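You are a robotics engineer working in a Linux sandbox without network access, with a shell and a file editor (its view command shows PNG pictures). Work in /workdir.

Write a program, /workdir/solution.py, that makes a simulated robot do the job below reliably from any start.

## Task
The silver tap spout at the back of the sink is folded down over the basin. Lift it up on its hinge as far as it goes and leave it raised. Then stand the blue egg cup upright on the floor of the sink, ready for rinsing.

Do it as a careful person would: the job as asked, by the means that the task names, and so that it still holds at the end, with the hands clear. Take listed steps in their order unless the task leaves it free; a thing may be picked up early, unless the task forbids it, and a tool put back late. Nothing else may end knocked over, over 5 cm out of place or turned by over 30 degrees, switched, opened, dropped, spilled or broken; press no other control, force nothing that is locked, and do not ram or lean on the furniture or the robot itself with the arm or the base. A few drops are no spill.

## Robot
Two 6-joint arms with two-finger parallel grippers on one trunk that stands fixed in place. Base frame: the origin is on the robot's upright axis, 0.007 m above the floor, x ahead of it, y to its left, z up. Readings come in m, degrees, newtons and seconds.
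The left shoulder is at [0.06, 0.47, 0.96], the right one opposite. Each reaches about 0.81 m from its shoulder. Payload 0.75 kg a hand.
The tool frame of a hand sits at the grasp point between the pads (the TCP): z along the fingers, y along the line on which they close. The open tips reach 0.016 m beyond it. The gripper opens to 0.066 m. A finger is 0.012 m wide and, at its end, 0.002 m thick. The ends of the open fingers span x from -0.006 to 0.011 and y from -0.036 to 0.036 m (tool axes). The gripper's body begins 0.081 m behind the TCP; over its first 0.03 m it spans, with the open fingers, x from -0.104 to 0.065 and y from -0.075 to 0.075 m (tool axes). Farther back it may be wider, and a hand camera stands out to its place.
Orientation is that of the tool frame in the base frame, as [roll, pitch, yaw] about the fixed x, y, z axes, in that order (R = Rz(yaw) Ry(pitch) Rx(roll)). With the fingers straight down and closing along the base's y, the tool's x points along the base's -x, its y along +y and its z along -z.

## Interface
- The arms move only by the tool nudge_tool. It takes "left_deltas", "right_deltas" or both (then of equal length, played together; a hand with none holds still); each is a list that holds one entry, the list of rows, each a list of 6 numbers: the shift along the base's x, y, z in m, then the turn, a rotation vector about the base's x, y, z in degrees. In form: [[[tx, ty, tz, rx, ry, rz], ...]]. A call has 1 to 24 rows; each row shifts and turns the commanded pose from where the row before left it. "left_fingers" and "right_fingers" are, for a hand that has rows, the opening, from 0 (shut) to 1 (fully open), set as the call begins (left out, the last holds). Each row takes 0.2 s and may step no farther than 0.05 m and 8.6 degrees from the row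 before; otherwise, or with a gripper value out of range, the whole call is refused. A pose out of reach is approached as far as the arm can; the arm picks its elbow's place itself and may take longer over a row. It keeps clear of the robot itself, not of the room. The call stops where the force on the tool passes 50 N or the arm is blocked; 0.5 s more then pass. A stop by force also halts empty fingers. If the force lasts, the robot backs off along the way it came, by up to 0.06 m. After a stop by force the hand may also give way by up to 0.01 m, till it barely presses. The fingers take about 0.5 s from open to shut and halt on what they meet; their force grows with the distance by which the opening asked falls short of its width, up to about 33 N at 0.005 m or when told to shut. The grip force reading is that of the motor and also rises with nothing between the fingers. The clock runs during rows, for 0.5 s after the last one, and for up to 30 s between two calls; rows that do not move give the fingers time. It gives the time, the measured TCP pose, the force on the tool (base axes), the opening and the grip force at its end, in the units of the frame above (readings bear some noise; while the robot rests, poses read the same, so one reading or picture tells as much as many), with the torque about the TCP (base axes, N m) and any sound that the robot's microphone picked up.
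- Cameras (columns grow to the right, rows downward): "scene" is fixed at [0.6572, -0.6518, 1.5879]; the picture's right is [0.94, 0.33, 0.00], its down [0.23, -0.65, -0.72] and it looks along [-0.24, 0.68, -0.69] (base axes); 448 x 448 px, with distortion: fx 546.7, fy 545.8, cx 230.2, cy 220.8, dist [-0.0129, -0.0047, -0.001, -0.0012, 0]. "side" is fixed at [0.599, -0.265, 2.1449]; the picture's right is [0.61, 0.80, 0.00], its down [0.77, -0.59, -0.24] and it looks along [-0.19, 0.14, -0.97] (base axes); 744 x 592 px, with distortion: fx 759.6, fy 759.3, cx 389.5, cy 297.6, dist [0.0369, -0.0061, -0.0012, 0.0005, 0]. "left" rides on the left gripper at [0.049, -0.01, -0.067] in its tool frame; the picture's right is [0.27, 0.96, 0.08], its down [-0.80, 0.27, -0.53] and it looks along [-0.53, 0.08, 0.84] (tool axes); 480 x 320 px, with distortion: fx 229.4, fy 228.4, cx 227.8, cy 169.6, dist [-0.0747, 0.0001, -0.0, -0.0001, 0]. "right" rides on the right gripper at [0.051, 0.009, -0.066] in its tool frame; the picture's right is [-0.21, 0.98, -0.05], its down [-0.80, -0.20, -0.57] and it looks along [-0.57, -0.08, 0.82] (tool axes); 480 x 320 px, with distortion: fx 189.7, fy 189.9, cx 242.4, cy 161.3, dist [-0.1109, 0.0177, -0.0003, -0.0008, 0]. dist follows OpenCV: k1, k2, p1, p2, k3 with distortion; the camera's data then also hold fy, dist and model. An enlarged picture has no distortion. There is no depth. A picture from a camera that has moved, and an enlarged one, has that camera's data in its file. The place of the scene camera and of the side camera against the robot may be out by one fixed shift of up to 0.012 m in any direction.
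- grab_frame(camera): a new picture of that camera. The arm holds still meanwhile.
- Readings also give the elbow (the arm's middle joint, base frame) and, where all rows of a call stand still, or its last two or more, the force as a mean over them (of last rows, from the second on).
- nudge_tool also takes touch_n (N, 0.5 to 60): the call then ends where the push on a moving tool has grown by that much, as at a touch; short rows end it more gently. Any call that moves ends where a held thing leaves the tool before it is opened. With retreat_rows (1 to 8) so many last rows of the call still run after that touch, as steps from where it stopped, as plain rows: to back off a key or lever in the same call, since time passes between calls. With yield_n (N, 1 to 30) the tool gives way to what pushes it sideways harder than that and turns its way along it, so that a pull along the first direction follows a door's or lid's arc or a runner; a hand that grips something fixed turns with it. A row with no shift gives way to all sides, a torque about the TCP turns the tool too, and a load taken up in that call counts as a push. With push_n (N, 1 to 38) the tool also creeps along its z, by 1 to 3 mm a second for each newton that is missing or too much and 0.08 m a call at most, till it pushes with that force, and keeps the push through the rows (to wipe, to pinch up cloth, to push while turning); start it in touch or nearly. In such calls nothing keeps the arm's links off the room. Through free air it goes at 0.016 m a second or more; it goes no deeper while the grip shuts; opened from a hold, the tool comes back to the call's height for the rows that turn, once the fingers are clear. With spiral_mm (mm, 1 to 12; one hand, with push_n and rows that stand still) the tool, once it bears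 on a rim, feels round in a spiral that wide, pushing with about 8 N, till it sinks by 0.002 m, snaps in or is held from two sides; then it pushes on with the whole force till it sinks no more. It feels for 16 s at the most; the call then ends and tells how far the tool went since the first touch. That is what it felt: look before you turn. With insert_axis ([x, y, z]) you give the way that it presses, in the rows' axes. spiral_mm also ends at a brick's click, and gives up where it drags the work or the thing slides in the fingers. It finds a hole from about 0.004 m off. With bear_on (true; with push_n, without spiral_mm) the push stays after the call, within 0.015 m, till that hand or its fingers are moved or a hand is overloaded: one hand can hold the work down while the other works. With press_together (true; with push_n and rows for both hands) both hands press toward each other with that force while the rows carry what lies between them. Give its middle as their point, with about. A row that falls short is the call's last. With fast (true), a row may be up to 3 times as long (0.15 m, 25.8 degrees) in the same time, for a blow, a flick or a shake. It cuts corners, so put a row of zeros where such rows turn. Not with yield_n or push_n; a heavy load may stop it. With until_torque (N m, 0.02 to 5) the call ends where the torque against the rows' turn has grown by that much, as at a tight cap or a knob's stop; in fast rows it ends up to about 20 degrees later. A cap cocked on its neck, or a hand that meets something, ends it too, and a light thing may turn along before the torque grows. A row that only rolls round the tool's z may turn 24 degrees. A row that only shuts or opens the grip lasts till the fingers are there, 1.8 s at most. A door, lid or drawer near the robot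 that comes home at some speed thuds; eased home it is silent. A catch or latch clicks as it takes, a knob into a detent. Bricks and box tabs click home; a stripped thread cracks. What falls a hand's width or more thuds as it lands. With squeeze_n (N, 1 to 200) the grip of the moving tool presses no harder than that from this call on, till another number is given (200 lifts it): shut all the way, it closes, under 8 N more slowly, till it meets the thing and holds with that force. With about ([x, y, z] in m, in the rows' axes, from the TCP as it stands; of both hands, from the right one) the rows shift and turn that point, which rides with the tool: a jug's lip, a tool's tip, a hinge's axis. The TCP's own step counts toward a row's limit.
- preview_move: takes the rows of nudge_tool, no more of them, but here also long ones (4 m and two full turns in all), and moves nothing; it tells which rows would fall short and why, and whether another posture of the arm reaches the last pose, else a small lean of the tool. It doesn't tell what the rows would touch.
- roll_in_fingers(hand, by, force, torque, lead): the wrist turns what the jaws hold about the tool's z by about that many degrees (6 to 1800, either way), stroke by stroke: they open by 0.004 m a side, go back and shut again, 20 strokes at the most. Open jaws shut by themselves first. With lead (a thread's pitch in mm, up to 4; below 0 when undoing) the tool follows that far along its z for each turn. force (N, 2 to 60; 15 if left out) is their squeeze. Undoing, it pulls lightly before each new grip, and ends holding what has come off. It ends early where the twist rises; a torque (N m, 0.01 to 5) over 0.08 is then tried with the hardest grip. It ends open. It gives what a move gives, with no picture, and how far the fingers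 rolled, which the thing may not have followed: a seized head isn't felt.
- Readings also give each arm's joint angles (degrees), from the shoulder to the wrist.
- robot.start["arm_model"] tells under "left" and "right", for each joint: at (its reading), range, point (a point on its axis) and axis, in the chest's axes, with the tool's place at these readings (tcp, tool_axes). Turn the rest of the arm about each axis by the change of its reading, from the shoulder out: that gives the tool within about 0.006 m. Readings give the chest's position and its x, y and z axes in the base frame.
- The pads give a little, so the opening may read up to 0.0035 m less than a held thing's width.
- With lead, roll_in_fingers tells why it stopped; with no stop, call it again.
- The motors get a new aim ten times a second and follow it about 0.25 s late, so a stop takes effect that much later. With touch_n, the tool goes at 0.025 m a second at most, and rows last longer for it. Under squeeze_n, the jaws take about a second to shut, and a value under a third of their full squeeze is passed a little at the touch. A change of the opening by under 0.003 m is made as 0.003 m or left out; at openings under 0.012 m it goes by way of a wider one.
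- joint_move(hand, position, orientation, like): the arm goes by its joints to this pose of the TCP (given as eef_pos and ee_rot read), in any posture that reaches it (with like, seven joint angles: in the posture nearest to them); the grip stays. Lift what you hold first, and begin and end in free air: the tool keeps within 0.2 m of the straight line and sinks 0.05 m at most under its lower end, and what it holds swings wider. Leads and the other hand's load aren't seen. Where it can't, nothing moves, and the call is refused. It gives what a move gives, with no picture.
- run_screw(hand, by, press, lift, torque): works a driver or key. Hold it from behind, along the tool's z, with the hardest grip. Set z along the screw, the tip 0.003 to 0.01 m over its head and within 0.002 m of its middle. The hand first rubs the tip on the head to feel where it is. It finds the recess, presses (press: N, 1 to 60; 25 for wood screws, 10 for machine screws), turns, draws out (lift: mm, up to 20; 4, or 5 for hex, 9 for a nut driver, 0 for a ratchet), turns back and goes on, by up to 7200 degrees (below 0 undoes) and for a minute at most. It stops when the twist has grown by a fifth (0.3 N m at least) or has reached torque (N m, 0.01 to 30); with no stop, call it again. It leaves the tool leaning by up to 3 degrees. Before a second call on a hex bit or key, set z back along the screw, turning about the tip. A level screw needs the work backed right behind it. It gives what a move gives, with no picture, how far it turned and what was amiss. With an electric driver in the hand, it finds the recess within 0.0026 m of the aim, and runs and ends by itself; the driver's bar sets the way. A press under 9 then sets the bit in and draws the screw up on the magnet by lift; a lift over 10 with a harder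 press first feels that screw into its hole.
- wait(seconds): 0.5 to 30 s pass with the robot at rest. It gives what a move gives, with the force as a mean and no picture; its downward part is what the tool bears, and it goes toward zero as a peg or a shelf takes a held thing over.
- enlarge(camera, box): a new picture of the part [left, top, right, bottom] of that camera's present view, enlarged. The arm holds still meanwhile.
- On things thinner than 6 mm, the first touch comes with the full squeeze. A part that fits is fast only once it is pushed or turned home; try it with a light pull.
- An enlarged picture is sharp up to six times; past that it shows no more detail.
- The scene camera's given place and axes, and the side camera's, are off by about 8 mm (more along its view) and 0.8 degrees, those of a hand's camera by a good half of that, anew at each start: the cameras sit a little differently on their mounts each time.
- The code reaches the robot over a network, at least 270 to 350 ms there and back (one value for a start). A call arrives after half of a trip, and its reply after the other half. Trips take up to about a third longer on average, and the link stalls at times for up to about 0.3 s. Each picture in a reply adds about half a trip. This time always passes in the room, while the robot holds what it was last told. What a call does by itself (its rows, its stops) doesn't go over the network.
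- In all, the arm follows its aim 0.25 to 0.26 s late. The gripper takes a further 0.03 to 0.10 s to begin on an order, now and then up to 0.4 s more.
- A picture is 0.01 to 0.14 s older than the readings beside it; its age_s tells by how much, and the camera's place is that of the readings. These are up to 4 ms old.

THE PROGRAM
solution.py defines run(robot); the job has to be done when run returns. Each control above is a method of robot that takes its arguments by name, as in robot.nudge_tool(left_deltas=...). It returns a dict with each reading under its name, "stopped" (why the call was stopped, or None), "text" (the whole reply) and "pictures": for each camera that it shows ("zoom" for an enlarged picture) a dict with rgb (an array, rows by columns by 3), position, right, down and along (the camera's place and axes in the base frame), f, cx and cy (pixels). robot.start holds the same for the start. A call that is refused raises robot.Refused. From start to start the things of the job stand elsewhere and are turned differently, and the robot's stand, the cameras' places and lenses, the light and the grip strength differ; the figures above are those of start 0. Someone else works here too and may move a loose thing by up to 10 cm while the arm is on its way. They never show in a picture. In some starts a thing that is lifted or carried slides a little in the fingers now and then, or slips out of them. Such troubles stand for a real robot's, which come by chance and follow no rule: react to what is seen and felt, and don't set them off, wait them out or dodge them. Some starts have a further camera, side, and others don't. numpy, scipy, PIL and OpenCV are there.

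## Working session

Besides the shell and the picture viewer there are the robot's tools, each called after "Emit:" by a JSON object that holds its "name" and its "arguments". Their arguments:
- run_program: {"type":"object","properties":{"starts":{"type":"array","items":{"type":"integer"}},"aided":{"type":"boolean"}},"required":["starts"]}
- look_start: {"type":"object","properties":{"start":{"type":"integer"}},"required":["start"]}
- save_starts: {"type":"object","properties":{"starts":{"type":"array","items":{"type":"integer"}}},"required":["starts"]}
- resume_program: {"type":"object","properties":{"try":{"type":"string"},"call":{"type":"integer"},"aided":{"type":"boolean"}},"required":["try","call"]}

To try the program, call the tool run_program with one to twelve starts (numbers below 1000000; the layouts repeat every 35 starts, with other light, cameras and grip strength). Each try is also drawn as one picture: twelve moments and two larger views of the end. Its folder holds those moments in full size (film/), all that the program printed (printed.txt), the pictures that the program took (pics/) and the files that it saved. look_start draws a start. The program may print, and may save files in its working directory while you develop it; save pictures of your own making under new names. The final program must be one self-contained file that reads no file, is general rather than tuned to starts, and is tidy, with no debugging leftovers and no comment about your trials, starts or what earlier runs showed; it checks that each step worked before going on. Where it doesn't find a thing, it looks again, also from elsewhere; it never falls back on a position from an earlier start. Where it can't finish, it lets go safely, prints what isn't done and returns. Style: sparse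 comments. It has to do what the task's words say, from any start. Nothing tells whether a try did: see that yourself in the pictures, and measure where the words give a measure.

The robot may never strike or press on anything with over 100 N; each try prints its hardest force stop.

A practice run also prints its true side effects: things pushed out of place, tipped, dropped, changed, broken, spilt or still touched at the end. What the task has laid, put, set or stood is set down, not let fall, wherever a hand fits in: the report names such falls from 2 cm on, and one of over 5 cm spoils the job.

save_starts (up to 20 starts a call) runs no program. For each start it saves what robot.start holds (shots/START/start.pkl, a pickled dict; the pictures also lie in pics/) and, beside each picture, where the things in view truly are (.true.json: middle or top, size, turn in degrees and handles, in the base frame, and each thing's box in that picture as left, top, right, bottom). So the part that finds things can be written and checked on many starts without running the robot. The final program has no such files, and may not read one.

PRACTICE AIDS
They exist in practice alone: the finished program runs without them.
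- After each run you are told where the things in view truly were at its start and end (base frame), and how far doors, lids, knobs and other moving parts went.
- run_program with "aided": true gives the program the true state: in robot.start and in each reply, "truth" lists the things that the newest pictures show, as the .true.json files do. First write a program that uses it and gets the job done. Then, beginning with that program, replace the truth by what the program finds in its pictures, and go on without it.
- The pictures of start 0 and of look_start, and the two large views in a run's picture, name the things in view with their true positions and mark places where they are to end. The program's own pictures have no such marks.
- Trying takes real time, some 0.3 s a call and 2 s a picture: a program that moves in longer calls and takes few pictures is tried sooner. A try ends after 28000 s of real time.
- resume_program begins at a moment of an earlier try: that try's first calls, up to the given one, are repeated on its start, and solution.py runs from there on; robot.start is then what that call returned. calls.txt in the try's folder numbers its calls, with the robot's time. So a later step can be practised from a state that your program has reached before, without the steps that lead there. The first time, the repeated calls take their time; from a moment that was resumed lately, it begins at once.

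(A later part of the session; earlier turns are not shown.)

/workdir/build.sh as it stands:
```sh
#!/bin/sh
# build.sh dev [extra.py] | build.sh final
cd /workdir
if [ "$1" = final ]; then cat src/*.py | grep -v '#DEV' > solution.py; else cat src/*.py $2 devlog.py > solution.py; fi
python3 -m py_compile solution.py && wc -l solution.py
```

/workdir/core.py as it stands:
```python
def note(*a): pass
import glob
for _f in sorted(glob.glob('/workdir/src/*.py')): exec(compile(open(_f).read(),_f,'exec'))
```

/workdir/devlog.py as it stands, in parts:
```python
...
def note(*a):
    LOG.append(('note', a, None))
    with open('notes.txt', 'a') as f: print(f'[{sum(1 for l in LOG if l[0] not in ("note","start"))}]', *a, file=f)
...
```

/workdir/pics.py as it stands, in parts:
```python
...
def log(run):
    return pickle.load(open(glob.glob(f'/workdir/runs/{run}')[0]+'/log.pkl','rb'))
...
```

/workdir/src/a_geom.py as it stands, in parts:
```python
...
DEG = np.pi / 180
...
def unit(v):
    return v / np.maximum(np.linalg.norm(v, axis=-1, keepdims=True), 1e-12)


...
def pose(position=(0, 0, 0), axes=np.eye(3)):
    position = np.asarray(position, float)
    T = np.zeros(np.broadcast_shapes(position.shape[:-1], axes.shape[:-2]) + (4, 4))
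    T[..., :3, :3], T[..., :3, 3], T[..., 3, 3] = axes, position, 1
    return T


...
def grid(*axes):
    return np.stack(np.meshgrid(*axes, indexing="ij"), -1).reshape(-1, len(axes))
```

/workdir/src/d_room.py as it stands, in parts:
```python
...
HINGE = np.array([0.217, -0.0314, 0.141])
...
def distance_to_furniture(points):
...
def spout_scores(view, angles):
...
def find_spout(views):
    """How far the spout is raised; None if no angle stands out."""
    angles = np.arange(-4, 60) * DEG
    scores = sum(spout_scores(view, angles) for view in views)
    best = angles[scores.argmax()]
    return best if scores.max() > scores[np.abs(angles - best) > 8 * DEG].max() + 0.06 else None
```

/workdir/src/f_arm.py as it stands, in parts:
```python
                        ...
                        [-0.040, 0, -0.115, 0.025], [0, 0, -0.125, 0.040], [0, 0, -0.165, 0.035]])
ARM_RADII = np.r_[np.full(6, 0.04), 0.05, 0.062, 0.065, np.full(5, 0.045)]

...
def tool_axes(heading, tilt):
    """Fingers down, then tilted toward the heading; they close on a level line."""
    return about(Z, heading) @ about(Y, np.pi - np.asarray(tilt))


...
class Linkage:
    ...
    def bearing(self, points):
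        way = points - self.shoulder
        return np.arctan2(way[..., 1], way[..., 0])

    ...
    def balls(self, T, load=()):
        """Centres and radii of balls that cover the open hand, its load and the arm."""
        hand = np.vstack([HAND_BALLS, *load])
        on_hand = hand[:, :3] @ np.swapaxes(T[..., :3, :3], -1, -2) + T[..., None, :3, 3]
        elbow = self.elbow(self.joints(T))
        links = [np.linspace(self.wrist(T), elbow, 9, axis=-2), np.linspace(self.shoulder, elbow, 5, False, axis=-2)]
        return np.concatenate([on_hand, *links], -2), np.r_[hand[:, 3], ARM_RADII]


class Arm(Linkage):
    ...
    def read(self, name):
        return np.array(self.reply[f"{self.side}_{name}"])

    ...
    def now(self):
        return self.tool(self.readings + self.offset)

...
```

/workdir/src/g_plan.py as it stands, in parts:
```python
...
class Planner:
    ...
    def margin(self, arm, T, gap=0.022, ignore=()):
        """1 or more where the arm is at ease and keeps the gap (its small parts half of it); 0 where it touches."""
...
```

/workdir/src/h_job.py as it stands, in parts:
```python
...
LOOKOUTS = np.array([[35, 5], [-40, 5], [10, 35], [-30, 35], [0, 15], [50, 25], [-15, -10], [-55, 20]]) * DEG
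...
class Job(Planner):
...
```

```bash
cd /workdir && cat src/g_plan.py src/h_job.py devlog.py dev.py pics.py
```

```text
# ---------------------------------------------------------------- planning

STANDOFF = 0.085
FLOOR = grid(np.arange(-0.06, 0.061, 0.02), np.arange(-0.08, 0.081, 0.02), [0.0])
SPOTS = FLOOR[distance_to_segment(FLOOR, DRAIN, CHAIN_END) > 0.062]


def on_cup(cup, heading, slant):
    """The tool's pose on the cup's bowl; for a standing cup the slant is the tool's tilt."""
    return backed(cup.T @ pose(0.27 * cup.height * Z, tool_axes(heading, slant)), -0.005)


def on_spout(angle, tilt):
    return pose(along_spout(angle, 0.133), tool_axes(0.0, tilt)) @ pose([0.002, 0, 0.004])


class Planner:
    """Knows where the spout, the cup and the arms are, and finds poses and ways that keep clear of them."""

    def __init__(self, arms):
        self.arms, self.spout, self.cup, self.held = arms, 0.0, None, None

    def margin(self, arm, T, gap=0.022, ignore=()):
        """1 or more where the arm is at ease and keeps the gap (its small parts half of it); 0 where it touches."""
        load = []
        if self.held and "cup" not in ignore:
            load = np.pad(self.held.points(np.vstack([BOWL[-40::5], FOOT[:40:5]])), ((0, 0), (0, 1)))
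        centres, radii = arm.balls(T, load)
        distances = [distance_to_furniture(centres)]
        if "spout" not in ignore:
            distances.append(distance_to_segment(centres, HINGE, along_spout(self.spout, SPOUT_LENGTH)) - 0.014)
        if self.cup and "cup" not in ignore:
            distances.append(distance_to_segment(centres, *self.cup.points(np.outer([-0.3, 0.3], Z))) - 0.029)
        for other in self.arms:
            if other is not arm:
                chain = other.now[:3, 3], other.wrist(other.now), other.elbow(other.joints(other.now))
                distances += [distance_to_segment(centres, *chain[k:k + 2]) - r for k, r in enumerate((0.11, 0.06))]
        gaps = (np.min(distances, 0) - radii) / np.where(radii < 0.015, gap / 2, gap)
        return np.minimum(gaps.min(-1), arm.ease(T))

    def route(self, arm, goal):
        """A way in joint angles over raised or tucked poses, as short as keeping clear allows."""
        ends = np.array([arm.now, goal])
        detours = np.array([shifted(backed(T, back), up * Z)
                            for T in ends for back in (0, 0.06) for up in (0.03, 0.08, 0.14, 0.2)])
        tucked = [np.r_[q[0], TUCKED, q[5]] for q in arm.joints(ends)]
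        nodes = np.vstack([arm.joints(ends), tucked, arm.joints(detours[arm.ease(detours) > 0.2])])
        a, b = np.triu_indices(len(nodes), 1)
        poses = arm.tool(np.linspace(nodes[a], nodes[b], 24, axis=1))
        margins = self.margin(arm, poses, 0.03 if arm.calibrated else 0.05)
        least = min(margins[0, 0], margins[0, -1], 0.45) - 0.15
        length = apart(poses[:, 1:], poses[:, :-1]).sum(1) + 0.05 * norm(nodes[a] - nodes[b], axis=1)
        cost = 0.02 + length * (1 + 40 * ((1 - margins).clip(0) ** 2).mean(1))
        costs = np.zeros((len(nodes), len(nodes)))
        costs[a, b] = cost * (margins.min(1) > least)
        following = dijkstra(costs, directed=False, indices=1, return_predecessors=True)[1]
        if following[0] < 0:
            raise Stuck(f"the {arm.side} arm finds no free way")
        stops = [0]
        while stops[-1] != 1:
            stops.append(following[stops[-1]])
        note('  route', stops, [round(margins[(a == min(i, j)) & (b == max(i, j))].min(), 2) for i, j in zip(stops, stops[1:])])  #DEV
        return nodes[stops]

    def travel(self, arm, goal, step=0.025):
        stops = self.route(arm, goal)
        dense = np.concatenate([np.linspace(a, b, 40) for a, b in zip(stops, stops[1:])])
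        poses = arm.tool(dense)
        rows = np.maximum(apart(poses[1:], poses[:-1]) / step, np.abs(np.diff(dense, axis=0)).max(1) / (6 * DEG))
        rows = np.r_[0, rows.cumsum()]
        marks = np.r_[np.arange(0.5, rows[-1] - 1, 1), rows[-1] - np.array([0.9, 0.4, 0.12, 0])]
        return arm.follow(arm.tool(np.column_stack([np.interp(marks, rows, q) for q in dense.T])))

    def tuck(self, arm):
        heading = 0.0 if arm.side == "left" else arm.bearing(0.15 * Y)
        return self.travel(arm, arm.tool(np.r_[heading, TUCKED, 0]))

    def lookout(self, arm, points, swing, tilt):
        """The free pose, turned so against the arm's own direction, from which the camera best sees the points."""
        places = grid(np.arange(-0.30, 0.03, 0.04), np.arange(-0.16, 0.45, 0.04), [0.24, 0.28, 0.32])
        T = pose(places, tool_axes(arm.bearing(places) + swing, tilt))
        eyes = T @ arm.mount
        local = (points - eyes[:, None, :3, 3]) @ eyes[:, :3, :3]
        uv = arm.last_view.pixels(local)
        seen = arm.last_view.inside(uv, 15) & lookup(arm.last_view.clear, uv)
        worth = (seen / np.maximum(norm(local, axis=-1), 0.25) ** 2).sum(1)
        margin = self.margin(arm, T, 0.03 if arm.calibrated else 0.06)
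        best = np.argmax(worth / max(worth.max(), 1) - 0.3 * apart(T, arm.now) + 5 * np.minimum(margin, 1))
        return T[best] if margin[best] > 0.6 else None

    def spout_tilt(self, arm):
        tilts = np.arange(40, 76, 2.5) * DEG
        arcs = np.array([[on_spout(angle, tilt) for angle in np.linspace(self.spout, 58 * DEG, 5)] for tilt in tilts])
        poses = np.concatenate([arcs, backed(arcs[:, [0, -1]], 0.07)], 1)
        margin = self.margin(arm, poses, ignore=["spout"]).min(1)
        note('spout margins', margin.round(1))  #DEV
        if margin.max() < 0.15:
            raise Stuck("the spout is out of reach")
        return tilts[np.argmax(np.minimum(margin, 1.3) - np.abs(tilts - 55 * DEG))]

    def stand(self, arm, held, tilts):
        """The best pose in which the held cup stands on the basin's floor, and its worth."""
        spot, swing, tilt = grid(np.arange(len(SPOTS)), np.arange(-70, 71, 10) * DEG, tilts).T
        spots = SPOTS[spot.astype(int)]
        axes = tool_axes(arm.bearing(spots) + swing, tilt)
        lean = np.arccos(np.clip(axes[:, 2] @ held.axis, -1, 1))
        foot = held.centre - held.axis * held.height / 2
        T = pose(spots - axes @ foot + np.outer(0.83 * held.radius * np.sin(lean), Z), axes)
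        margin = self.margin(arm, np.array([T, shifted(T, 0.05 * Z), backed(T, 0.06)]), ignore=["cup"]).min(0)
        worth = np.minimum(np.minimum(margin, 1 + 0.1 * margin), 1.3 - lean / (18 * DEG))
        effort = np.abs(arm.joints(T) - arm.joints(arm.now)).max(1)
        best = np.argmax(worth - 0.05 * effort + 0.8 * spots[:, 1] - 2 * norm(spots, axis=1))
        return T[best], worth[best]

    def grasp(self, arm):
        """The best grasp on the cup that also lets the arm stand it in the basin, and its worth."""
        options = []
        for slant in np.arange(20, 66, 5) * DEG:
            T = on_cup(self.cup, np.arange(0, 360, 7.5) * DEG, slant)
            poses = np.array([T, backed(T, STANDOFF), shifted(T, 0.04 * Z)])
            margin = self.margin(arm, poses, ignore=["cup"]).min(0)
            worth = np.minimum(margin, 1 + 0.1 * margin) - 0.05 * np.abs(arm.joints(T)[:, 3:6:2]).sum(1)
            best = T[worth.argmax()]
            if worth.max() > 0:
                standing = self.stand(arm, self.cup.at(inv(best) @ self.cup.T), [slant])[1]
                options.append((best, min(worth.max(), standing) - 0.3 * abs(slant - 45 * DEG)))
        return max(options, key=lambda option: option[1], default=(None, -1))


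# ---------------------------------------------------------------- the job

LOOKOUTS = np.array([[35, 5], [-40, 5], [10, 35], [-30, 35], [0, 15], [50, 25], [-15, -10], [-55, 20]]) * DEG
SPOUT_SQUEEZE, CUP_SQUEEZE = 18, 14


class Job(Planner):
    def __init__(self, robot):
        self.robot, self.cameras, self.shape = robot, {}, Cup(pose())
        sink = self.find_sink()
        self.left, self.right = Arm(robot, "left", sink), Arm(robot, "right", sink)
        super().__init__([self.right, self.left])

    def picture(self, camera):
        return View(self.robot.grab_frame(camera=camera)["pictures"][camera])

    def find_sink(self):
        pictures, places = self.robot.start["pictures"], []
        for camera in [name for name in ("scene", "side") if name in pictures]:
            found = find_sink(View(pictures[camera])) or find_sink(self.picture(camera))
            if found:
                places.append(found[0])
                self.cameras[camera] = found[1]
        if not places:
            raise Stuck("no camera shows the sink")
        return np.mean(places, 0)

    def placed(self, view, camera):
        """A fixed camera's view in the sink's frame, without the parts that the arms may hide."""
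        view, hidden = view.at(self.cameras[camera].T), np.zeros(view.shade.shape, np.uint8)
        for arm in self.arms:
            centres, radii = arm.balls(arm.now)
            for uv, radius in zip(view.project(centres).astype(int), radii * view.scale(centres)):
                cv2.circle(hidden, uv.tolist(), int(radius), 1, -1)
        view.clear = hidden == 0
        return view

    def overviews(self):
        return [self.placed(self.picture(camera), camera) for camera in self.cameras]

    def close_ups(self, point, reach):
        views = []
        for camera, view in self.cameras.items():
            uv, half = view.project(point), reach * view.scale(point)
            if view.inside(uv):
                box = np.clip([uv - half, uv + half], 0, view.size - 1).astype(int).ravel().tolist()
                views.append(self.placed(View(self.robot.enlarge(camera=camera, box=box)["pictures"]["zoom"]), camera))
        return views

    def tour(self, arm, points):
        """Views of the points from the hand's camera, each from another side."""
        for swing, tilt in LOOKOUTS:
            T = self.lookout(arm, points, swing, tilt)
            if T is not None and self.travel(arm, T):
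                yield arm.look()

    def calibrate(self, arm):
        views, readings = [], []
        for view in self.tour(arm, LINES[LINES[:, 0] < 0.05]):
            views.append(view)
            readings.append(arm.readings)
            if len(views) >= 4:
                arm.calibrate(views, readings)
            if arm.calibrated:
                return
        raise Stuck(f"the {arm.side} hand's camera doesn't find the sink")

    def prepare(self):
        self.cup = self.cup_from_afar()
        self.tuck(self.left)
        self.calibrate(self.right)

    # ---- the spout

    def see_spout(self):
        views = self.close_ups(along_spout(SPOUT_TRAVEL / 2, 0.1), 0.13)
        angle = find_spout(views) if views else None
        tour = self.tour(self.right, np.array([along_spout(a, SPOUT_LENGTH) for a in (0, SPOUT_TRAVEL)]))
        while angle is None:
            views.append(next(tour, None))
            if views[-1] is None:
                raise Stuck("no camera shows the spout")
            angle = find_spout(views)
        note('spout seen', angle / DEG, len(views))  #DEV
        self.spout = float(np.clip(angle, 0, SPOUT_TRAVEL))

    def swing_spout(self, arm):
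        """Carries the pinched spout up its arc; True once it stands against its stop."""
        def angle_of_hand():
            x, _, z = arm.now[:3, 3] - HINGE
            return np.arctan2(z, -x)

        radius, zero = norm((arm.now[:3, 3] - HINGE)[::2]), angle_of_hand() - self.spout
        angles, drags = [self.spout] * 2, [14.0]
        for _ in range(70):
            angle, near_end = angle_of_hand(), self.spout > SPOUT_TRAVEL - 13 * DEG
            step = 1.2 * DEG if near_end else 4 * DEG
            moved = arm.push(along_spout(angle + step, radius) - along_spout(angle, radius), 2)
            if arm.read("grip_width") < 0.012:
                return False
            self.spout = angle_of_hand() - zero
            angles.append(self.spout)
            force = -arm.read("ft_force") @ [np.sin(angle), 0, np.cos(angle)]
            note(f'  arc {self.spout / DEG:.1f} f {force:.0f}', arm.read('ft_force'), arm.read('grip_width'))  #DEV
            stalled = angles[-1] - angles[-3] < 0.5 * DEG and force > max(np.median(drags), 14) + 10
            if not moved or norm(arm.read("ft_force")) > 40 or (stalled and near_end):
                return self.spout > SPOUT_TRAVEL - 10 * DEG
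            if angles[-1] - angles[-2] > step / 2:
                drags.append(force)
            if self.spout > SPOUT_TRAVEL + 10 * DEG:
                break
        return False

    def raise_spout(self):
        arm = self.right
        self.see_spout()
        for attempt in range(4):
            grasp, at_stop = on_spout(self.spout, self.spout_tilt(arm)), False
            self.travel(arm, backed(grasp, 0.07))
            if arm.settle(backed(grasp, 0.07), 0.005) and arm.straight(grasp) and arm.settle(grasp, 0.002):
                if 0.017 < arm.grip(SPOUT_SQUEEZE + 8 * attempt) < 0.034:
                    note('pinched', arm.read('grip_width'), (arm.now - grasp)[:3, 3] * 1e3)  #DEV
                    at_stop = self.swing_spout(arm)
                arm.command([np.clip(arm.aim, *(arm.readings + np.sort(arm.lag, 0)))])
                arm.grip(0)
            arm.straight(backed(arm.now, 0.07))
            self.tuck(arm)
            self.see_spout()
            if at_stop and self.spout > SPOUT_TRAVEL - 5 * DEG:
                return
        raise Stuck("the spout doesn't come up to its stop")

    # ---- the egg cup

    def search(self, views):
        return max([(0.0, None)] + [search_cup(view, self.shape) for view in views], key=lambda found: found[0])

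    def cup_from_afar(self):
        overlap, cup = self.search(self.overviews())
        if overlap < 0.2:
            return None
        views = self.close_ups(cup.centre, 0.08)
        overlap, cup = self.search(views)
        if overlap < 0.6:
            return None
        views = [view for view in views if cup.overlap(view) > 0.5]
        cup = fit_cup(views, cup, [0.005, 0.005, 0.002], [0.01, 0.01, 0.1], 0.05)
        note('cup afar', round(overlap, 2), cup.centre, cup.axis.round(2), cup.radius * 2, cup.height)  #DEV
        if cup.lean < 10 * DEG:
            self.shape = cup
        return cup

    def find_cup(self, arm):
        self.cup = self.cup_from_afar()
        if self.cup is None:
            self.tuck(arm)
            self.cup = self.cup_from_afar()
        if self.cup is None:
            worktop = grid(np.arange(-0.2, 0.2, 0.05), [0.2, 0.28], [0.15])
            for view in itertools.chain(self.tour(arm, np.vstack([FLOOR[::4], worktop])), self.tour(arm, worktop)):
                overlap, cup = self.search([view])
                if overlap > 0.6:
                    self.cup = cup
                    return
            raise Stuck("no camera shows the egg cup")

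    def see_cup(self, arm):
        """Looks at the cup from close by and gives how far it is from where it was thought to be."""
        view, before = arm.look(), self.cup
        self.cup = track_cup(view, before, [0.02, 0.02, 0.2])
        if self.cup and abs(self.cup.bottom() - ground_under(self.cup.centre)) > 0.025:
            self.cup = None
        note('cup near', self.cup and (round(self.cup.overlap(view), 2), self.cup.centre, self.cup.axis.round(2), ((self.cup.centre - before.centre) * 1e3).round(1)))  #DEV
        return norm(self.cup.centre - before.centre) if self.cup else np.inf

    def see_held(self, arm):
        """Finds how the cup sits in the fingers; False if it has left them."""
        if arm.read("grip_width") < 0.012:
            return False
        view = arm.look().at(arm.mount)
        held = track_cup(view, self.held, 0.3)
        note('held', arm.read('grip_width'), held and (round(held.overlap(view), 2), (held.centre * 1e3).round(1), round(np.arctan2(-held.axis[0], -held.axis[2]) / DEG), round(held.axis[1], 2)))  #DEV
        self.held = held or self.held
        return True

    def pick_up(self, arm, grasp):
        reach = grasp[:3, 3] - self.cup.centre
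        self.travel(arm, backed(grasp, STANDOFF))
        for back, within in ((0.05, 0.003), (0.0, 0.002), (0.0, 0.002)):
            if self.see_cup(arm) > (0.025 if back else 0.008):
                return False
            grasp = pose(self.cup.centre + reach, grasp[:3, :3])
            goal = backed(grasp, back)
            if apart(arm.now, goal) > within and not (arm.straight(goal, 0.008) and arm.settle(goal, within)):
                return False
        width = arm.grip(CUP_SQUEEZE)
        if not 1.4 * self.cup.radius < width < 2.2 * self.cup.radius:
            self.cup = None
            return False
        self.cup, self.held = None, self.cup.at(inv(arm.now) @ self.cup.T)
        arm.straight(shifted(arm.now, 0.028 * Z), 0.007)
        return self.see_held(arm)

    def lower(self, arm):
        """Lowers the held cup till the floor takes it."""
        heights = [arm.now[2, 3]]
        for _ in range(22):
            if not arm.push(-0.003 * Z):
                return False
            heights.append(arm.now[2, 3])
            gap = self.held.at(arm.now @ self.held.T).bottom()
            note(f'  lower {gap * 1e3:.1f}', arm.read('ft_force'))  #DEV
            steps = 3 if gap < 0.006 else 6
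            if len(heights) > steps and heights[-1 - steps] - heights[-1] < 0.002:
                return arm.push(0.002 * steps * Z)
        return False

    def set_down(self, arm):
        for _ in range(4):
            planned = self.held
            slant = np.arctan2(-planned.axis[0], -planned.axis[2])
            goal, worth = self.stand(arm, planned, slant + np.arange(-15, 16, 5) * DEG)
            note('stand', round(worth, 2), goal[:3, 3], goal[:3, 2].round(2))  #DEV
            above = shifted(goal, 0.035 * Z)
            self.travel(arm, above, 0.02)
            if not self.see_held(arm):
                return False
            if norm(self.held.points() - planned.points(), axis=1).max() < 0.006 and apart(arm.now, above) < 0.02:
                break
        arm.straight(shifted(goal, 0.011 * Z), 0.006)
        return self.see_held(arm) and self.lower(arm)

    def let_go(self, arm):
        if self.held and arm.read("grip_width") > 0.012:
            self.cup = self.held.at(arm.now @ self.held.T)
        self.held = None
        arm.grip(0)
        arm.straight(backed(arm.now, 0.07), 0.007)

    def cup_stands(self):
        return bool(self.cup) and self.cup.lean < 8 * DEG and abs(self.cup.bottom()) < 0.012 \
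            and off_basin_floor(self.cup.centre) < 0

    def stand_cup(self):
        arm = self.right
        for _ in range(6):
            if self.cup is None:
                self.find_cup(arm)
            grasp, worth = self.grasp(arm)
            note('grasp', round(worth, 2), grasp is not None and grasp[:3, 2].round(2))  #DEV
            if worth < 0.15:
                raise Stuck("the egg cup is out of reach")
            placed = self.pick_up(arm, grasp) and self.set_down(arm)
            self.let_go(arm)
            if placed:
                self.cup = self.cup.at(pose(self.cup.centre))
                self.see_cup(arm)
                if self.cup_stands():
                    self.tuck(arm)
                    return
        raise Stuck("the egg cup doesn't stand")


def run(robot):
    left_to_do = ["raise the spout", "stand the egg cup in the sink"]
    try:
        job = Job(robot)
        job.prepare()
        job.raise_spout()
        left_to_do.pop(0)
        job.stand_cup()
        print("Done: the spout is raised and the egg cup stands in the sink.")
    except (Stuck, robot.Refused) as reason:
        print(f"Not done: {' and '.join(left_to_do)}, because {reason}.")


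# ---- development only
import pickle, traceback
np.set_printoptions(precision=4, suppress=True, linewidth=200)
LOG = []
def note(*a):
    LOG.append(('note', a, None))
    with open('notes.txt', 'a') as f: print(f'[{sum(1 for l in LOG if l[0] not in ("note","start"))}]', *a, file=f)
class Spy:
    def __init__(self, robot):
        self._r = robot; self.start = robot.start; self.Refused = robot.Refused; LOG.append(('start', None, robot.start))
    def __getattr__(self, name):
        f = getattr(self._r, name)
        def call(**kw):
            r = f(**kw); LOG.append((name, kw, r))
            odd = {k: v for k, v in r.items() if not k.startswith(('left_', 'right_', 'chest', 'truth', 'text', 'pict', 'clock', 'taken', 'stops so', 'stopped in', 'left joints', 'right joints')) and v is not None and 'times' not in k}
            if odd: note('ODD', str(odd)[:150])
            return r
        return call
_run = run
def run(robot):
    try: _run(Spy(robot))
    except Exception: print(traceback.format_exc()[-700:])
    finally: pickle.dump(LOG, open('log.pkl', 'wb'))
from core import *
import lib0,pickle,sys,time,glob
from pics import log,pictures
poses=np.load('/workdir/poses.npy')
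gam=lambda i:(255*(i/255.)**.7).astype(np.uint8)
def readT(d,side): return pose(d[side+'_eef_pos'],Rotation.from_euler('xyz',d[side+'_ee_rot'],degrees=True).as_matrix())
def shots(L):
    """n -> (camera, View, last readings, truth dict so far)"""
    n=0;last=None;T={};out={}
    for name,kw,r in L:
        if name=='note': continue
        if name!='start': n+=1
        if 'right_eef_pos' in r: last=r
        T={**T,**{t['name']:t for t in r.get('truth',[])}}
        for c,p in r.get('pictures',{}).items(): out[n if n else c]=((kw['camera'] if c=='zoom' else c),View(p),last,T)
    return out
def sinkT(T): return pose(T['sink']['top'],turn(Z*(T['sink']['yaw']+90)*DEG))
def dots(im,uv,k=1,c=(255,0,0),r=1):
    for u in uv: cv2.circle(im,tuple(int(round(((x+.5)*k-.5)*16)) for x in np.clip(u,-3000,3000)),int(r*16),c,-1,cv2.LINE_AA,4)
def big(v,k): return cv2.resize(gam(v.rgb),None,fx=k,fy=k,interpolation=cv2.INTER_CUBIC)
import sys,pickle,lib0,numpy as np,glob
def log(run):
    return pickle.load(open(glob.glob(f'/workdir/runs/{run}')[0]+'/log.pkl','rb'))
def pictures(L):
    n=0
    for name,kw,r in L:
        if name=='note': continue
        if name!='start': n+=1
        for c,p in r.get('pictures',{}).items(): yield n,(kw['camera']+'Z' if c=='zoom' else c),p
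if __name__=='__main__':
    L=log(sys.argv[1]);cams=sys.argv[2].split(',');lo,hi=(int(sys.argv[3]),int(sys.argv[4])) if len(sys.argv)>3 else (0,9999)
    P=[(n,c,p) for n,c,p in pictures(L) if c in cams and lo<=n<=hi]
    cols=int(sys.argv[5]) if len(sys.argv)>5 else 4
    w=1440//cols
    import cv2
    lib0.sheet([cv2.resize((255*(p['rgb']/255.)**.7).astype(np.uint8),(w,w*p['rgb'].shape[0]//p['rgb'].shape[1]),interpolation=cv2.INTER_AREA) for n,c,p in P],cols,'v/a.png',[f'{n} {c}' for n,c,p in P])
```

```bash
cd /workdir && ./build.sh dev
```

```text
1171 solution.py
```

Emit:
{"name": "run_program", "arguments": {"starts": [0,3,10]}}

```text
start 0: the program ran to its end; ended at 139 s after 80 calls; force stops 0; side effects: none; picture: runs/008_start0/film.png
truly, at the start (base frame, m): tap spout middle [0.656, -0.254, 0.887], turned to 52.0 degrees (shut 0.0, open 52.0); egg cup middle [0.359, 0.012, 0.894], turned 178.0 degrees; sink top [0.533, -0.224, 0.747], turned -89.0 degrees; right igniter button middle [0.443, 0.168, 0.859], slid to -0.0 (shut 0.0, open 0.003); right hob knob middle [0.425, 0.204, 0.86], turned to 0.0 degrees (shut 0.0, open 150.0); sink plug middle [0.544, -0.229, 0.755], turned -114.0 degrees; pan support middle [0.575, 0.292, 0.885], turned -89.0 degrees; plug chain middle [0.615, -0.275, 0.77]; hand shower middle [0.695, -0.089, 0.914], turned -90.0 degrees; left hob knob middle [0.423, 0.379, 0.86], turned to 0.0 degrees (shut 0.0, open 150.0)
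truly, at the end (base frame, m): tap spout middle [0.691, -0.254, 0.961], turned to 0.0 degrees (shut 0.0, open 52.0); egg cup middle [0.534, -0.167, 0.778], turned -165.0 degrees; sink top [0.533, -0.224, 0.747], turned -89.0 degrees; left hob knob middle [0.423, 0.379, 0.86], turned to 0.0 degrees (shut 0.0, open 150.0); left igniter button middle [0.441, 0.414, 0.859], slid to -0.0 (shut 0.0, open 0.003)
truly, parts that move: tap spout turns from 0 (shut) to 52 (open) degrees: 52 at the start, 0 to 52 on the way, 0 at the end; right igniter button slides from 0 (shut) to 3 (open) mm: -0 at the start, -0 to -0 on the way, -0 at the end; right hob knob turns from 0 (shut) to 150 (open) degrees: 0 at the start, 0 to 0 on the way, 0 at the end; left hob knob turns from 0 (shut) to 150 (open) degrees: 0 at the start, 0 to 0 on the way, 0 at the end; left igniter button slides from 0 (shut) to 3 (open) mm: -0 at the start, -0 to -0 on the way, -0 at the end; cutlery drawer slides from 0 (shut) to 310 (open) mm: 0 at the start, 0 to 0 on the way, 0 at the end; tap knob turns from 0 (shut) to 90 (open) degrees: -0 at the start, -0 to -0 on the way, -0 at the end; shower valve knob turns from 0 (shut) to 90 (open) degrees: 0 at the start, 0 to 0 on the way, 0 at the end
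Done: the spout is raised and the egg cup stands in the sink.

start 3: the program ran to its end; ended at 137 s after 79 calls; force stops 0; side effects: none; picture: runs/008_start3/film.png
truly, at the start (base frame, m): tap spout middle [0.644, -0.128, 0.896], turned to 52.0 degrees (shut 0.0, open 52.0); egg cup middle [0.335, 0.148, 0.905], turned -91.0 degrees; sink top [0.52, -0.102, 0.756], turned -88.0 degrees; right igniter button middle [0.418, 0.288, 0.868], slid to -0.0 (shut 0.0, open 0.003); right hob knob middle [0.399, 0.322, 0.869], turned to 0.0 degrees (shut 0.0, open 150.0); sink plug middle [0.531, -0.106, 0.764], turned -113.0 degrees; hand shower middle [0.678, 0.038, 0.923], turned -88.0 degrees; plug chain middle [0.604, -0.15, 0.779]; cutlery drawer middle [0.467, -0.115, 0.674], slid to 0.0 (shut 0.0, open 0.31)
truly, at the end (base frame, m): tap spout middle [0.68, -0.127, 0.97], turned to 0.0 degrees (shut 0.0, open 52.0); egg cup middle [0.573, -0.066, 0.789], turned -154.0 degrees; sink top [0.52, -0.102, 0.756], turned -88.0 degrees; left hob knob middle [0.391, 0.497, 0.869], turned to 0.0 degrees (shut 0.0, open 150.0); left igniter button middle [0.408, 0.533, 0.868], slid to -0.0 (shut 0.0, open 0.003); right hob knob middle [0.399, 0.322, 0.869], turned to 0.0 degrees (shut 0.0, open 150.0); right igniter button middle [0.418, 0.288, 0.868], slid to -0.0 (shut 0.0, open 0.003); wire clip middle [0.493, 0.476, 0.865], turned -88.0 degrees; pan support middle [0.546, 0.416, 0.894], turned -88.0 degrees
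truly, parts that move: tap spout turns from 0 (shut) to 52 (open) degrees: 52 at the start, -0 to 52 on the way, 0 at the end; right igniter button slides from 0 (shut) to 3 (open) mm: -0 at the start, -0 to -0 on the way, -0 at the end; right hob knob turns from 0 (shut) to 150 (open) degrees: 0 at the start, 0 to 0 on the way, 0 at the end; cutlery drawer slides from 0 (shut) to 310 (open) mm: 0 at the start, 0 to 0 on the way, 0 at the end; left hob knob turns from 0 (shut) to 150 (open) degrees: 0 at the start, 0 to 0 on the way, 0 at the end; left igniter button slides from 0 (shut) to 3 (open) mm: -0 at the start, -0 to -0 on the way, -0 at the end; tap knob turns from 0 (shut) to 90 (open) degrees: -0 at the start, -0 to -0 on the way, -0 at the end; shower valve knob turns from 0 (shut) to 90 (open) degrees: 0 at the start, 0 to 0 on the way, 0 at the end
Done: the spout is raised and the egg cup stands in the sink.

start 10: the program ran to its end; ended at 10 s after 5 calls; force stops 0; side effects: none; picture: runs/008_start10/film.png
truly, at the start (base frame, m): tap spout middle [0.66, -0.134, 0.888], turned to 52.0 degrees (shut 0.0, open 52.0); egg cup middle [0.373, 0.122, 0.894], turned 58.0 degrees; sink top [0.536, -0.105, 0.748], turned -89.0 degrees; right igniter button middle [0.44, 0.285, 0.861], slid to -0.0 (shut 0.0, open 0.003); right hob knob middle [0.421, 0.32, 0.861], turned to 0.0 degrees (shut 0.0, open 150.0); hand shower middle [0.695, 0.032, 0.915], turned -89.0 degrees
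truly, at the end (base frame, m): tap spout middle [0.66, -0.134, 0.888], turned to 52.0 degrees (shut 0.0, open 52.0); egg cup middle [0.373, 0.122, 0.894], turned 58.0 degrees; sink top [0.536, -0.105, 0.748], turned -89.0 degrees; left hob knob middle [0.416, 0.495, 0.861], turned to 0.0 degrees (shut 0.0, open 150.0); left igniter button middle [0.433, 0.531, 0.861], slid to -0.0 (shut 0.0, open 0.003); right hob knob middle [0.421, 0.32, 0.861], turned to 0.0 degrees (shut 0.0, open 150.0); right igniter button middle [0.44, 0.285, 0.861], slid to -0.0 (shut 0.0, open 0.003); wire clip middle [0.518, 0.473, 0.857], turned -89.0 degrees
truly, parts that move: tap spout turns from 0 (shut) to 52 (open) degrees: 52 at the start, 52 to 52 on the way, 52 at the end; right igniter button slides from 0 (shut) to 3 (open) mm: -0 at the start, -0 to -0 on the way, -0 at the end; right hob knob turns from 0 (shut) to 150 (open) degrees: 0 at the start, 0 to 0 on the way, 0 at the end; left hob knob turns from 0 (shut) to 150 (open) degrees: 0 at the start, 0 to 0 on the way, 0 at the end; left igniter button slides from 0 (shut) to 3 (open) mm: -0 at the start, -0 to -0 on the way, -0 at the end
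Not done: raise the spout and stand the egg cup in the sink, because the right hand's camera doesn't find the sink.
```

```bash
cd /workdir && cat runs/008_start10/notes.txt | cut -c1-200; echo ------; cut -c1-190 runs/008_start0/notes.txt
```

```text
[4] cup afar 0.9 [-0.1572  0.2328  0.1471] [-0.    0.01  1.  ] 0.05206224370338533 0.061566232404155416
[4]   route [0, np.int32(1)] [np.float64(0.7)]
[5]    move l 22 [-0.3421  0.5826  0.374 ] err [-2.3  2.1 11.1] [-0.8 -1.4  0.3] q [  4. -43. 111.  -1. 110.   2.] lag [-2.1 -0.9  1.8  1.1 -0.9 -1.5]
------
[4] cup afar 0.93 [-0.1725  0.2395  0.1464] [-0. -0.  1.] 0.04842742366948355 0.0641017053654896
[4]   route [0, np.int32(2), np.int32(1)] [np.float64(-0.14), np.float64(0.94)]
[6]    move l 31 [-0.3562  0.694   0.3902] err [-5.7  1.3 15.4] [-1.5 -2.7 -0.1] q [  4. -44. 111.  -2. 110.   3.] lag [-3.1  0.2  2.2  1.6 -1.6 -2.6]
[6]   route [0, np.int32(1)] [np.float64(0.94)]
[7]    move r 13 [-0.2188 -0.1193  0.2466] err [1.2 0.7 6.6] [ 1.2 -0.3 -0.1] q [ 23. -14. 118.   4.  71. -39.] lag [ 0.6 -0.8  0.5 -0.9 -0.7  0.6]
[8]   route [0, np.int32(1)] [np.float64(0.94)]
[9]    move r 17 [-0.1808  0.1999  0.2384] err [-0.8 -0.1 -1.6] [-0.2 -0.2  0. ] q [58. 37. 50. -4. 90. 41.] lag [ 0.1  0.5 -1.4  0.   0.6  0.1]
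[10]   route [0, np.int32(1)] [np.float64(0.94)]
[11]    move r 13 [-0.2178  0.2386  0.2257] err [  2.2  -1.4 -14.3] [-1.   0.7 -0.4] q [ 59.  20.  87.  11.  41. -19.] lag [ 0.4 -2.1  0.  -0.9 -0.3  0.6]
[12]   route [0, np.int32(4), np.int32(1)] [np.float64(0.64), np.float64(0.94)]
[13]    move r 16 [-0.223   0.1996  0.2413] err [-3.  -0.4  1.3] [-0.1 -0.   0.2] q [ 68.  15.  92. -28.  48.  52.] lag [ 0.  -1.7 -0.3  0.1  0.5  0. ]
[14] calib 337 4 [-0.5377 10.6414 -1.2168] [ 0.4 -0.2 -0.4 -2.7 -1.  -2.2 -0.1  0.2 -0. ]
[16] spout seen 1.0 2
[16] spout margins [1.  1.1 0.9 0.8 0.8 0.7 0.7 0.8 0.8 0.8 0.8 0.8 0.8 0.9 0.8]
[16]   route [0, np.int32(1)] [np.float64(1.3)]
[17]    move r 18 [ 0.0353 -0.0238  0.1895] err [-2.7  7.6 -1.2] [ 0.3 -0.2  0.9] q [ 29.  22.  95. -36.  31.  58.] lag [-0.2  0.5 -0.5  0.3  0.3 -0.3]
[18]    move r 1 [ 0.0392 -0.0327  0.1903] err [ 1.3 -1.3 -0.3] [-0.2 -0.5 -0.1] q [ 28.  22.  95. -37.  31.  59.] lag [-0.1  0.4 -1.6  0.4  0.8 -0.4]
[19]    move r 7 [ 0.0857 -0.0313  0.14  ] err [0.5 0.1 1. ] [ 0.1 -0.6 -0. ] q [ 25.  34.  86. -38.  28.  59.] lag [-0.1  0.6 -2.   1.7  0.9 -1.8]
[21] pinched 0.0239 [1.373  3.3596 1.9789]
[22]   arc 1.2 f 3 [-7.7 -2.7 -2.6] 0.0239
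[23]   arc 1.8 f 8 [-2.3 -0.2 -7.7] 0.0239
[24]   arc 2.5 f 11 [ -0.8   0.7 -11. ] 0.0236
[25]   arc 3.5 f 13 [  1.9   2.3 -13.4] 0.0236
[26]   arc 5.1 f 15 [  3.1   2.8 -14.7] 0.0236
[27]   arc 7.5 f 15 [  0.8   3.3 -14.8] 0.0236
[28]   arc 11.8 f 15 [ -0.4   2.9 -14.6] 0.0236
[29]   arc 16.6 f 14 [ -4.8   1.1 -13.3] 0.0236
[30]   arc 21.1 f 13 [ -5.3   0.8 -12.4] 0.0236
[31]   arc 25.9 f 13 [ -5.1   1.6 -12. ] 0.0236
[32]   arc 32.4 f 19 [ -8.3  -2.5 -16.9] 0.0236
[33]   arc 36.5 f 22 [-12.4  -4.7 -18.2] 0.0236
[34]   arc 40.1 f 25 [-15.8  -5.3 -19.1] 0.0236
[35]   arc 41.3 f 26 [-17.3  -6.8 -19.1] 0.0236
[36]   arc 42.1 f 27 [-18.6  -6.8 -19.1] 0.0236
[37]   arc 43.3 f 26 [-19.4  -6.6 -18. ] 0.0236
[38]   arc 44.6 f 29 [-22.3  -7.5 -18.7] 0.0236
[39]   arc 45.3 f 22 [-15.9  -5.6 -15. ] 0.0236
[40]   arc 46.5 f 29 [-22.9  -8.8 -18.1] 0.0236
[41]   arc 47.6 f 31 [-24.4  -8.2 -19.5] 0.0236
[42]   arc 49.1 f 31 [-25.4  -7.6 -17.9] 0.0236
[43]   arc 49.1 f 36 [-32.  -11.1 -18.7] 0.0236
[44]   arc 49.2 f 43 [-39.8 -13.8 -19.9] 0.0236
[48]    move r 7 [ 0.0864 -0.0269  0.2936] err [ 1.4 -0.6 -3.9] [-0.   0.6  0. ] q [ 26.  28.  64. -19.  56.  36.] lag [ 0.3 -2.3  0.  -0.2  0.5  0.2]
[48]   route [0, np.int32(1)] [np.float64(1.43)]
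[49]    move r 23 [-0.3905 -0.1562  0.3819] err [-7.6  0.9  8.4] [ 2.8 -0.5  2.5] q [ 38. -44. 112.   5. 111.  -0.] lag [ 0.8 -0.6  0.9 -0.3 -0.1  0.5]
[51] spout seen 53.0 2
[51] grasp 1.08 [ 0.29  0.41 -0.86]
[51]   route [0, np.int32(1)] [np.float64(1.11)]
[52]    move r 21 [-0.2     0.2114  0.2358] err [-4.1  4.8  3.1] [-0.  -0.   0.6] q [58. 16. 89.  0. 46.  7.] lag [ 0.1  0.4 -1.1 -0.1  0.1  0.1]
[53] cup near (np.float64(0.84), array([-0.1723,  0.2388,  0.1495]), array([-0.01, -0.  ,  1.  ]), array([ 0.1, -0.6,  3.1]))
[54]    move r 5 [-0.1853  0.2192  0.2046] err [ 0.2 -1.2 -1.1] [ 0.2  0.2 -0.1] q [57. 20. 89.  1. 42.  7.] lag [ 0.   0.5 -1.5 -0.7  0.6  0.7]
[55] cup near (np.float64(0.87), array([-0.1719,  0.2391,  0.1496]), array([-0.,  0.,  1.]), array([0.4, 0.3, 0.1]))
[56]    move r 7 [-0.1715  0.2418  0.1617] err [-1.   0.7 -0.9] [-0.1  0.4  0.4] q [57. 28. 85.  1. 39.  6.] lag [ 0.1  0.3 -1.2 -0.9  0.1  0.9]
[57] cup near (np.float64(0.91), array([-0.1718,  0.239 ,  0.1502]), array([-0.  ,  0.01,  1.  ]), array([ 0.2, -0.1,  0.6]))
[58]    move r 1 [-0.1734  0.2364  0.1535] err [-3.1 -4.6 -9.8] [-1.1  0.7  0.2] q [57. 28. 86.  0. 38.  7.] lag [ 0.1 -0.9 -0.2 -1.   0.2  1.1]
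[59]    move r 1 [-0.169   0.2404  0.1602] err [ 1.3 -0.6 -3. ] [-0.1 -0.2 -0.3] q [57. 28. 85. -0. 38.  7.] lag [ 0.1 -1.1 -1.4 -0.5  0.4  0.6]
[60]    move r 1 [-0.17    0.2424  0.162 ] err [ 0.3  1.4 -1.2] [ 0.2 -0.   0.1] q [57. 28. 85.  0. 38.  7.] lag [ 0.1 -1.4 -1.3 -0.8  0.6  0.9]
[63]    move r 4 [-0.1689  0.2425  0.1838] err [-0.2 -0.6 -8.5] [-0.7  0.4 -0.1] q [57. 27. 82.  0. 42.  7.] lag [ 0.1 -2.2 -1.4 -0.6  0.7  0.6]
[64] held 0.041 (np.float64(0.95), array([11.6, -0.2,  9.1]), 31, np.float64(0.01))
[64] stand 1.18 [0.0012 0.0652 0.046 ] [ 0.16  0.49 -0.86]
[64]   route [0, np.int32(4), np.int32(13), np.int32(1)] [np.float64(1.05), np.float64(1.01), np.float64(1.53)]
[65]    move r 21 [-0.0005  0.0645  0.0776] err [-1.7 -0.7 -3.4] [-0.   0.9  0.5] q [ 24.  40.  81.  37.  44. -67.] lag [ 0.2 -0.2  0.2 -0.8 -0.8  1. ]
[66] held 0.041 (np.float64(0.96), array([11.7, -0.3,  8.9]), 31, np.float64(0.01))
[67]    move r 4 [0.0017 0.0629 0.0574] err [ 0.5 -2.3  0.4] [-0.2  0.2 -0.5] q [ 24.  42.  82.  38.  41. -69.] lag [ 0.3 -0.1  0.1 -0.4 -0.8  0.4]
[68] held 0.041 (np.float64(0.96), array([11.5, -0.3,  9.4]), 31, np.float64(0.01))
[69]   lower 8.4 [4.3 0.9 4.2]
[70]   lower 4.7 [-0.3 -1.6  4.5]
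[71]   lower 3.4 [2.5 0.3 6.2]
[72]   lower 3.4 [-5.8 -3.6  8.4]
[73]   lower 3.5 [-5.7 -3.3 11.3]
[77]    move r 11 [-0.0148  0.0315  0.1057] err [-4.6  2.2 -1.2] [0.2 1.  0.4] q [ 21.  33.  88.  38.  46. -70.] lag [ 0.  -2.2 -0.  -0.9 -0.1  0.6]
[78] cup near (np.float64(0.87), array([0.0016, 0.0588, 0.0357]), array([-0.01, -0.01,  1.  ]), array([-0.4, -0.6, -0.1]))
[78]   route [0, np.int32(1)] [np.float64(1.36)]
[80]    move r 24 [-0.3841 -0.1604  0.3811] err [-1.2 -3.3  7.6] [ 1.5 -2.4 -0.4] q [ 38. -44. 113.   2. 110.   2.] lag [ 0.5 -0.4  0.7 -0.4  0.2  0.5]
```

View /workdir/runs/008_start0/film.png

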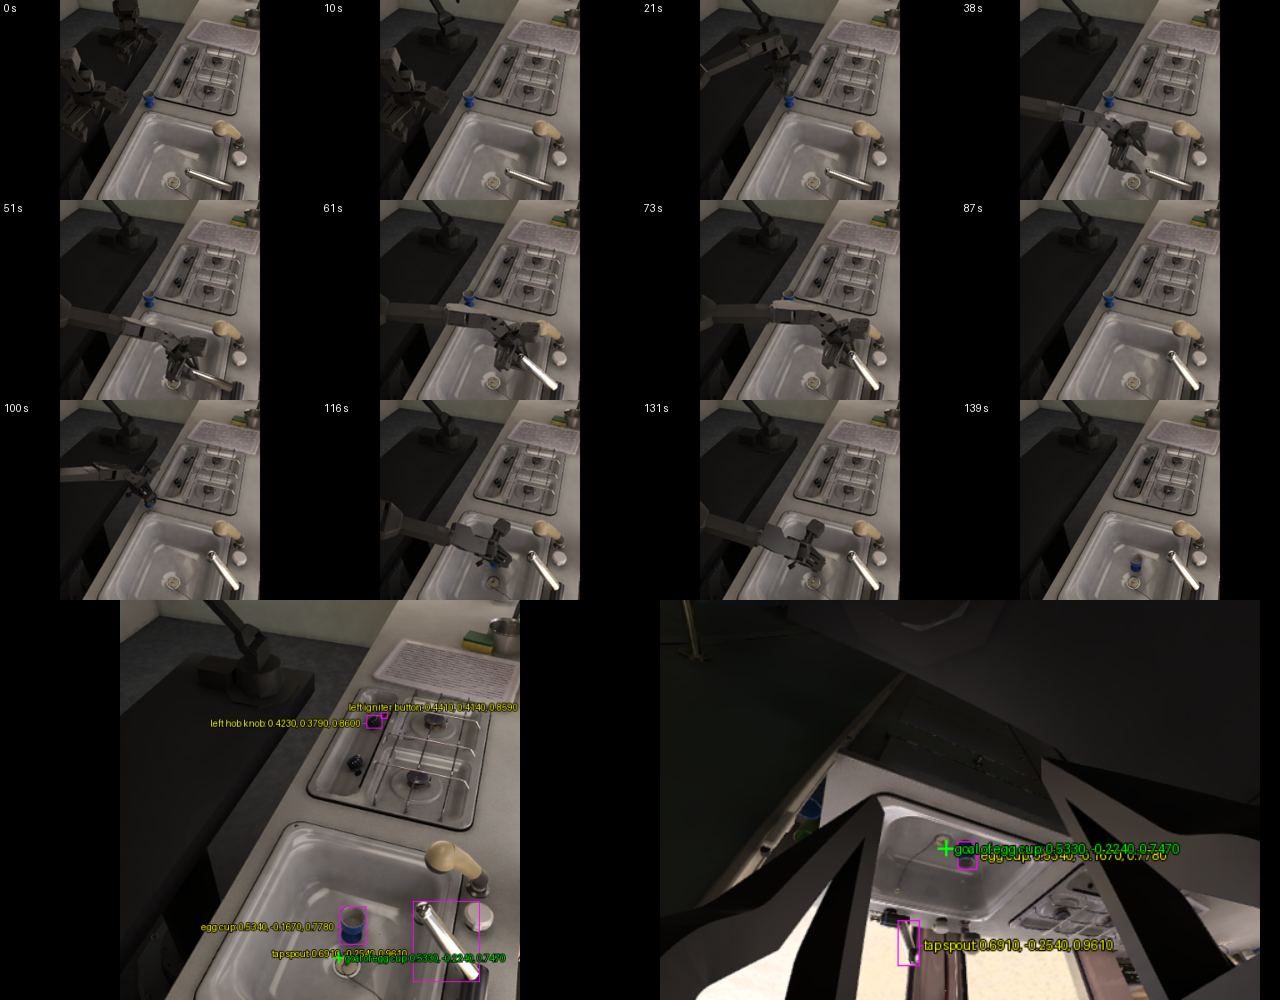

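```bash
cd /workdir && cat core.py && cat > t10.py <<'E'
from dev import *
import core
class Fake:
    def __init__(s,L): s.start=L[0][2]; s.Refused=Exception
L=log('008_start10')
job=Job(Fake(L))
arm=job.right
print(arm.shoulder, arm.now[:3,3])
for swing,tilt in LOOKOUTS:
    places = grid(np.arange(-0.30, 0.03, 0.04), np.arange(-0.16, 0.45, 0.04), [0.24, 0.28, 0.32])
    T = pose(places, tool_axes(arm.bearing(places) + swing, tilt))
    job.arms=[arm]
    m=job.margin(arm,T,0.06)
    c,r=arm.balls(T[m.argmax()])
    d=distance_to_furniture(c)-r
    print(m.max(), d.argmin(), len(d), d.min())
print(job.margin(arm,arm.now,0.05))
c,r=arm.balls(arm.now); print((distance_to_furniture(c)-r).round(3))
for n,k,r in L:
    if n=='nudge_tool': print(r['text'][:1500])
E
python3 t10.py
```

```text
def note(*a): pass
import glob
for _f in sorted(glob.glob('/workdir/src/*.py')): exec(compile(open(_f).read(),_f,'exec'))
[-0.4892 -0.3592  0.2022] [-0.3595 -0.6963  0.3498]
0.5870630522320275 25 30 0.035223783133921646
0.5870630522320275 25 30 0.035223783133921646
0.5870630522320275 25 30 0.035223783133921646
0.5870630522320275 25 30 0.035223783133921646
0.5870630522320275 25 30 0.035223783133921646
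0.5870630522320275 25 30 0.035223783133921646
0.5870630522320275 25 30 0.035223783133921646
0.5870630522320275 25 30 0.035223783133921646
0.45867866562899107
[0.135 0.127 0.119 0.109 0.106 0.174 0.136 0.129 0.122 0.112 0.108 0.174 0.023 0.074 0.099 0.104 0.098 0.112 0.125 0.139 0.152 0.165 0.169 0.17  0.18  0.035 0.095 0.155 0.199 0.205]
clock: 9.6
left_eef_pos: [0.1848, 0.4751, 1.1318]
left_ee_rot: [-179.2, 1.4, -178.3]
left_ft_force: [8.4, -1.6, 7.1]
left_torque: [0.02, -0.4, 0.05]
left_grip_width: 0.0659
left_grasp_force: 0.0
left_joint angles: [-3.6, -42.6, 0.0, 111.0, 0.9, 110.2, -1.7]
left_elbow: [-0.099, 0.4602, 1.2209]
right_eef_pos: [0.1977, -0.8039, 1.1076]
right_ee_rot: [179.7, -0.3, 179.9]
right_ft_force: [1.3, -2.6, 3.1]
right_torque: [0.16, 0.1, -0.04]
right_grip_width: 0.0659
right_grasp_force: 0.1
right_joint angles: [-67.5, 1.3, 0.0, 79.3, -0.2, 99.7, -67.5]
right_elbow: [0.085, -0.5309, 1.259]
left joints allow a turn about the tool's z of: [170.0, -170.0]
chest position: [-0.0, -0.0, 0.96]
chest axes: [[1.0, 0.0, 0.0], [0.0, 1.0, 0.0], [0.0, 0.0, 1.0]]
```

```bash
cd /workdir && python3 - <<'E'
import re
p='src/f_arm.py'; s=open(p).read()
s=s.replace("np.full(5, 0.045)]","np.full(4, 0.045)]")
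s=s.replace("np.linspace(self.shoulder, elbow, 5, False, axis=-2)]","np.linspace(elbow, self.shoulder, 4, False, axis=-2)]")
open(p,'w').write(s)
p='src/d_room.py'; s=open(p).read()
s=s.replace("""    best = angles[scores.argmax()]
""","""    best = angles[scores.argmax()]
    note('  spout views', [(round(angles[spout_scores(v, angles).argmax()] / DEG), round(float(spout_scores(v, angles).max()), 2), round(float(abs(unit(v.T[:3, 3] - HINGE)[1])), 2)) for v in views], round(best / DEG), round(scores.max() - scores[np.abs(angles - best) > 8 * DEG].max(), 2))  #DEV
""")
open(p,'w').write(s)
p='devlog.py'; s=open(p).read()
s=s.replace("np.set_printoptions(precision=4, suppress=True, linewidth=200)","np.set_printoptions(precision=4, suppress=True, linewidth=200, legacy='1.25')")
open(p,'w').write(s)
E
./build.sh dev
cat > brief.sh <<'E'
#!/bin/sh
# brief.sh RUN [pattern]
for d in runs/$1_start*; do echo "== $d: $(tail -n1 $d/printed.txt | cut -c1-150)"; grep -E "${2:-ODD|calib|spout v|cup afar|grasp|held|stand}" $d/notes.txt | cut -c1-170; done
E
chmod +x brief.sh
```

```text
1172 solution.py
```

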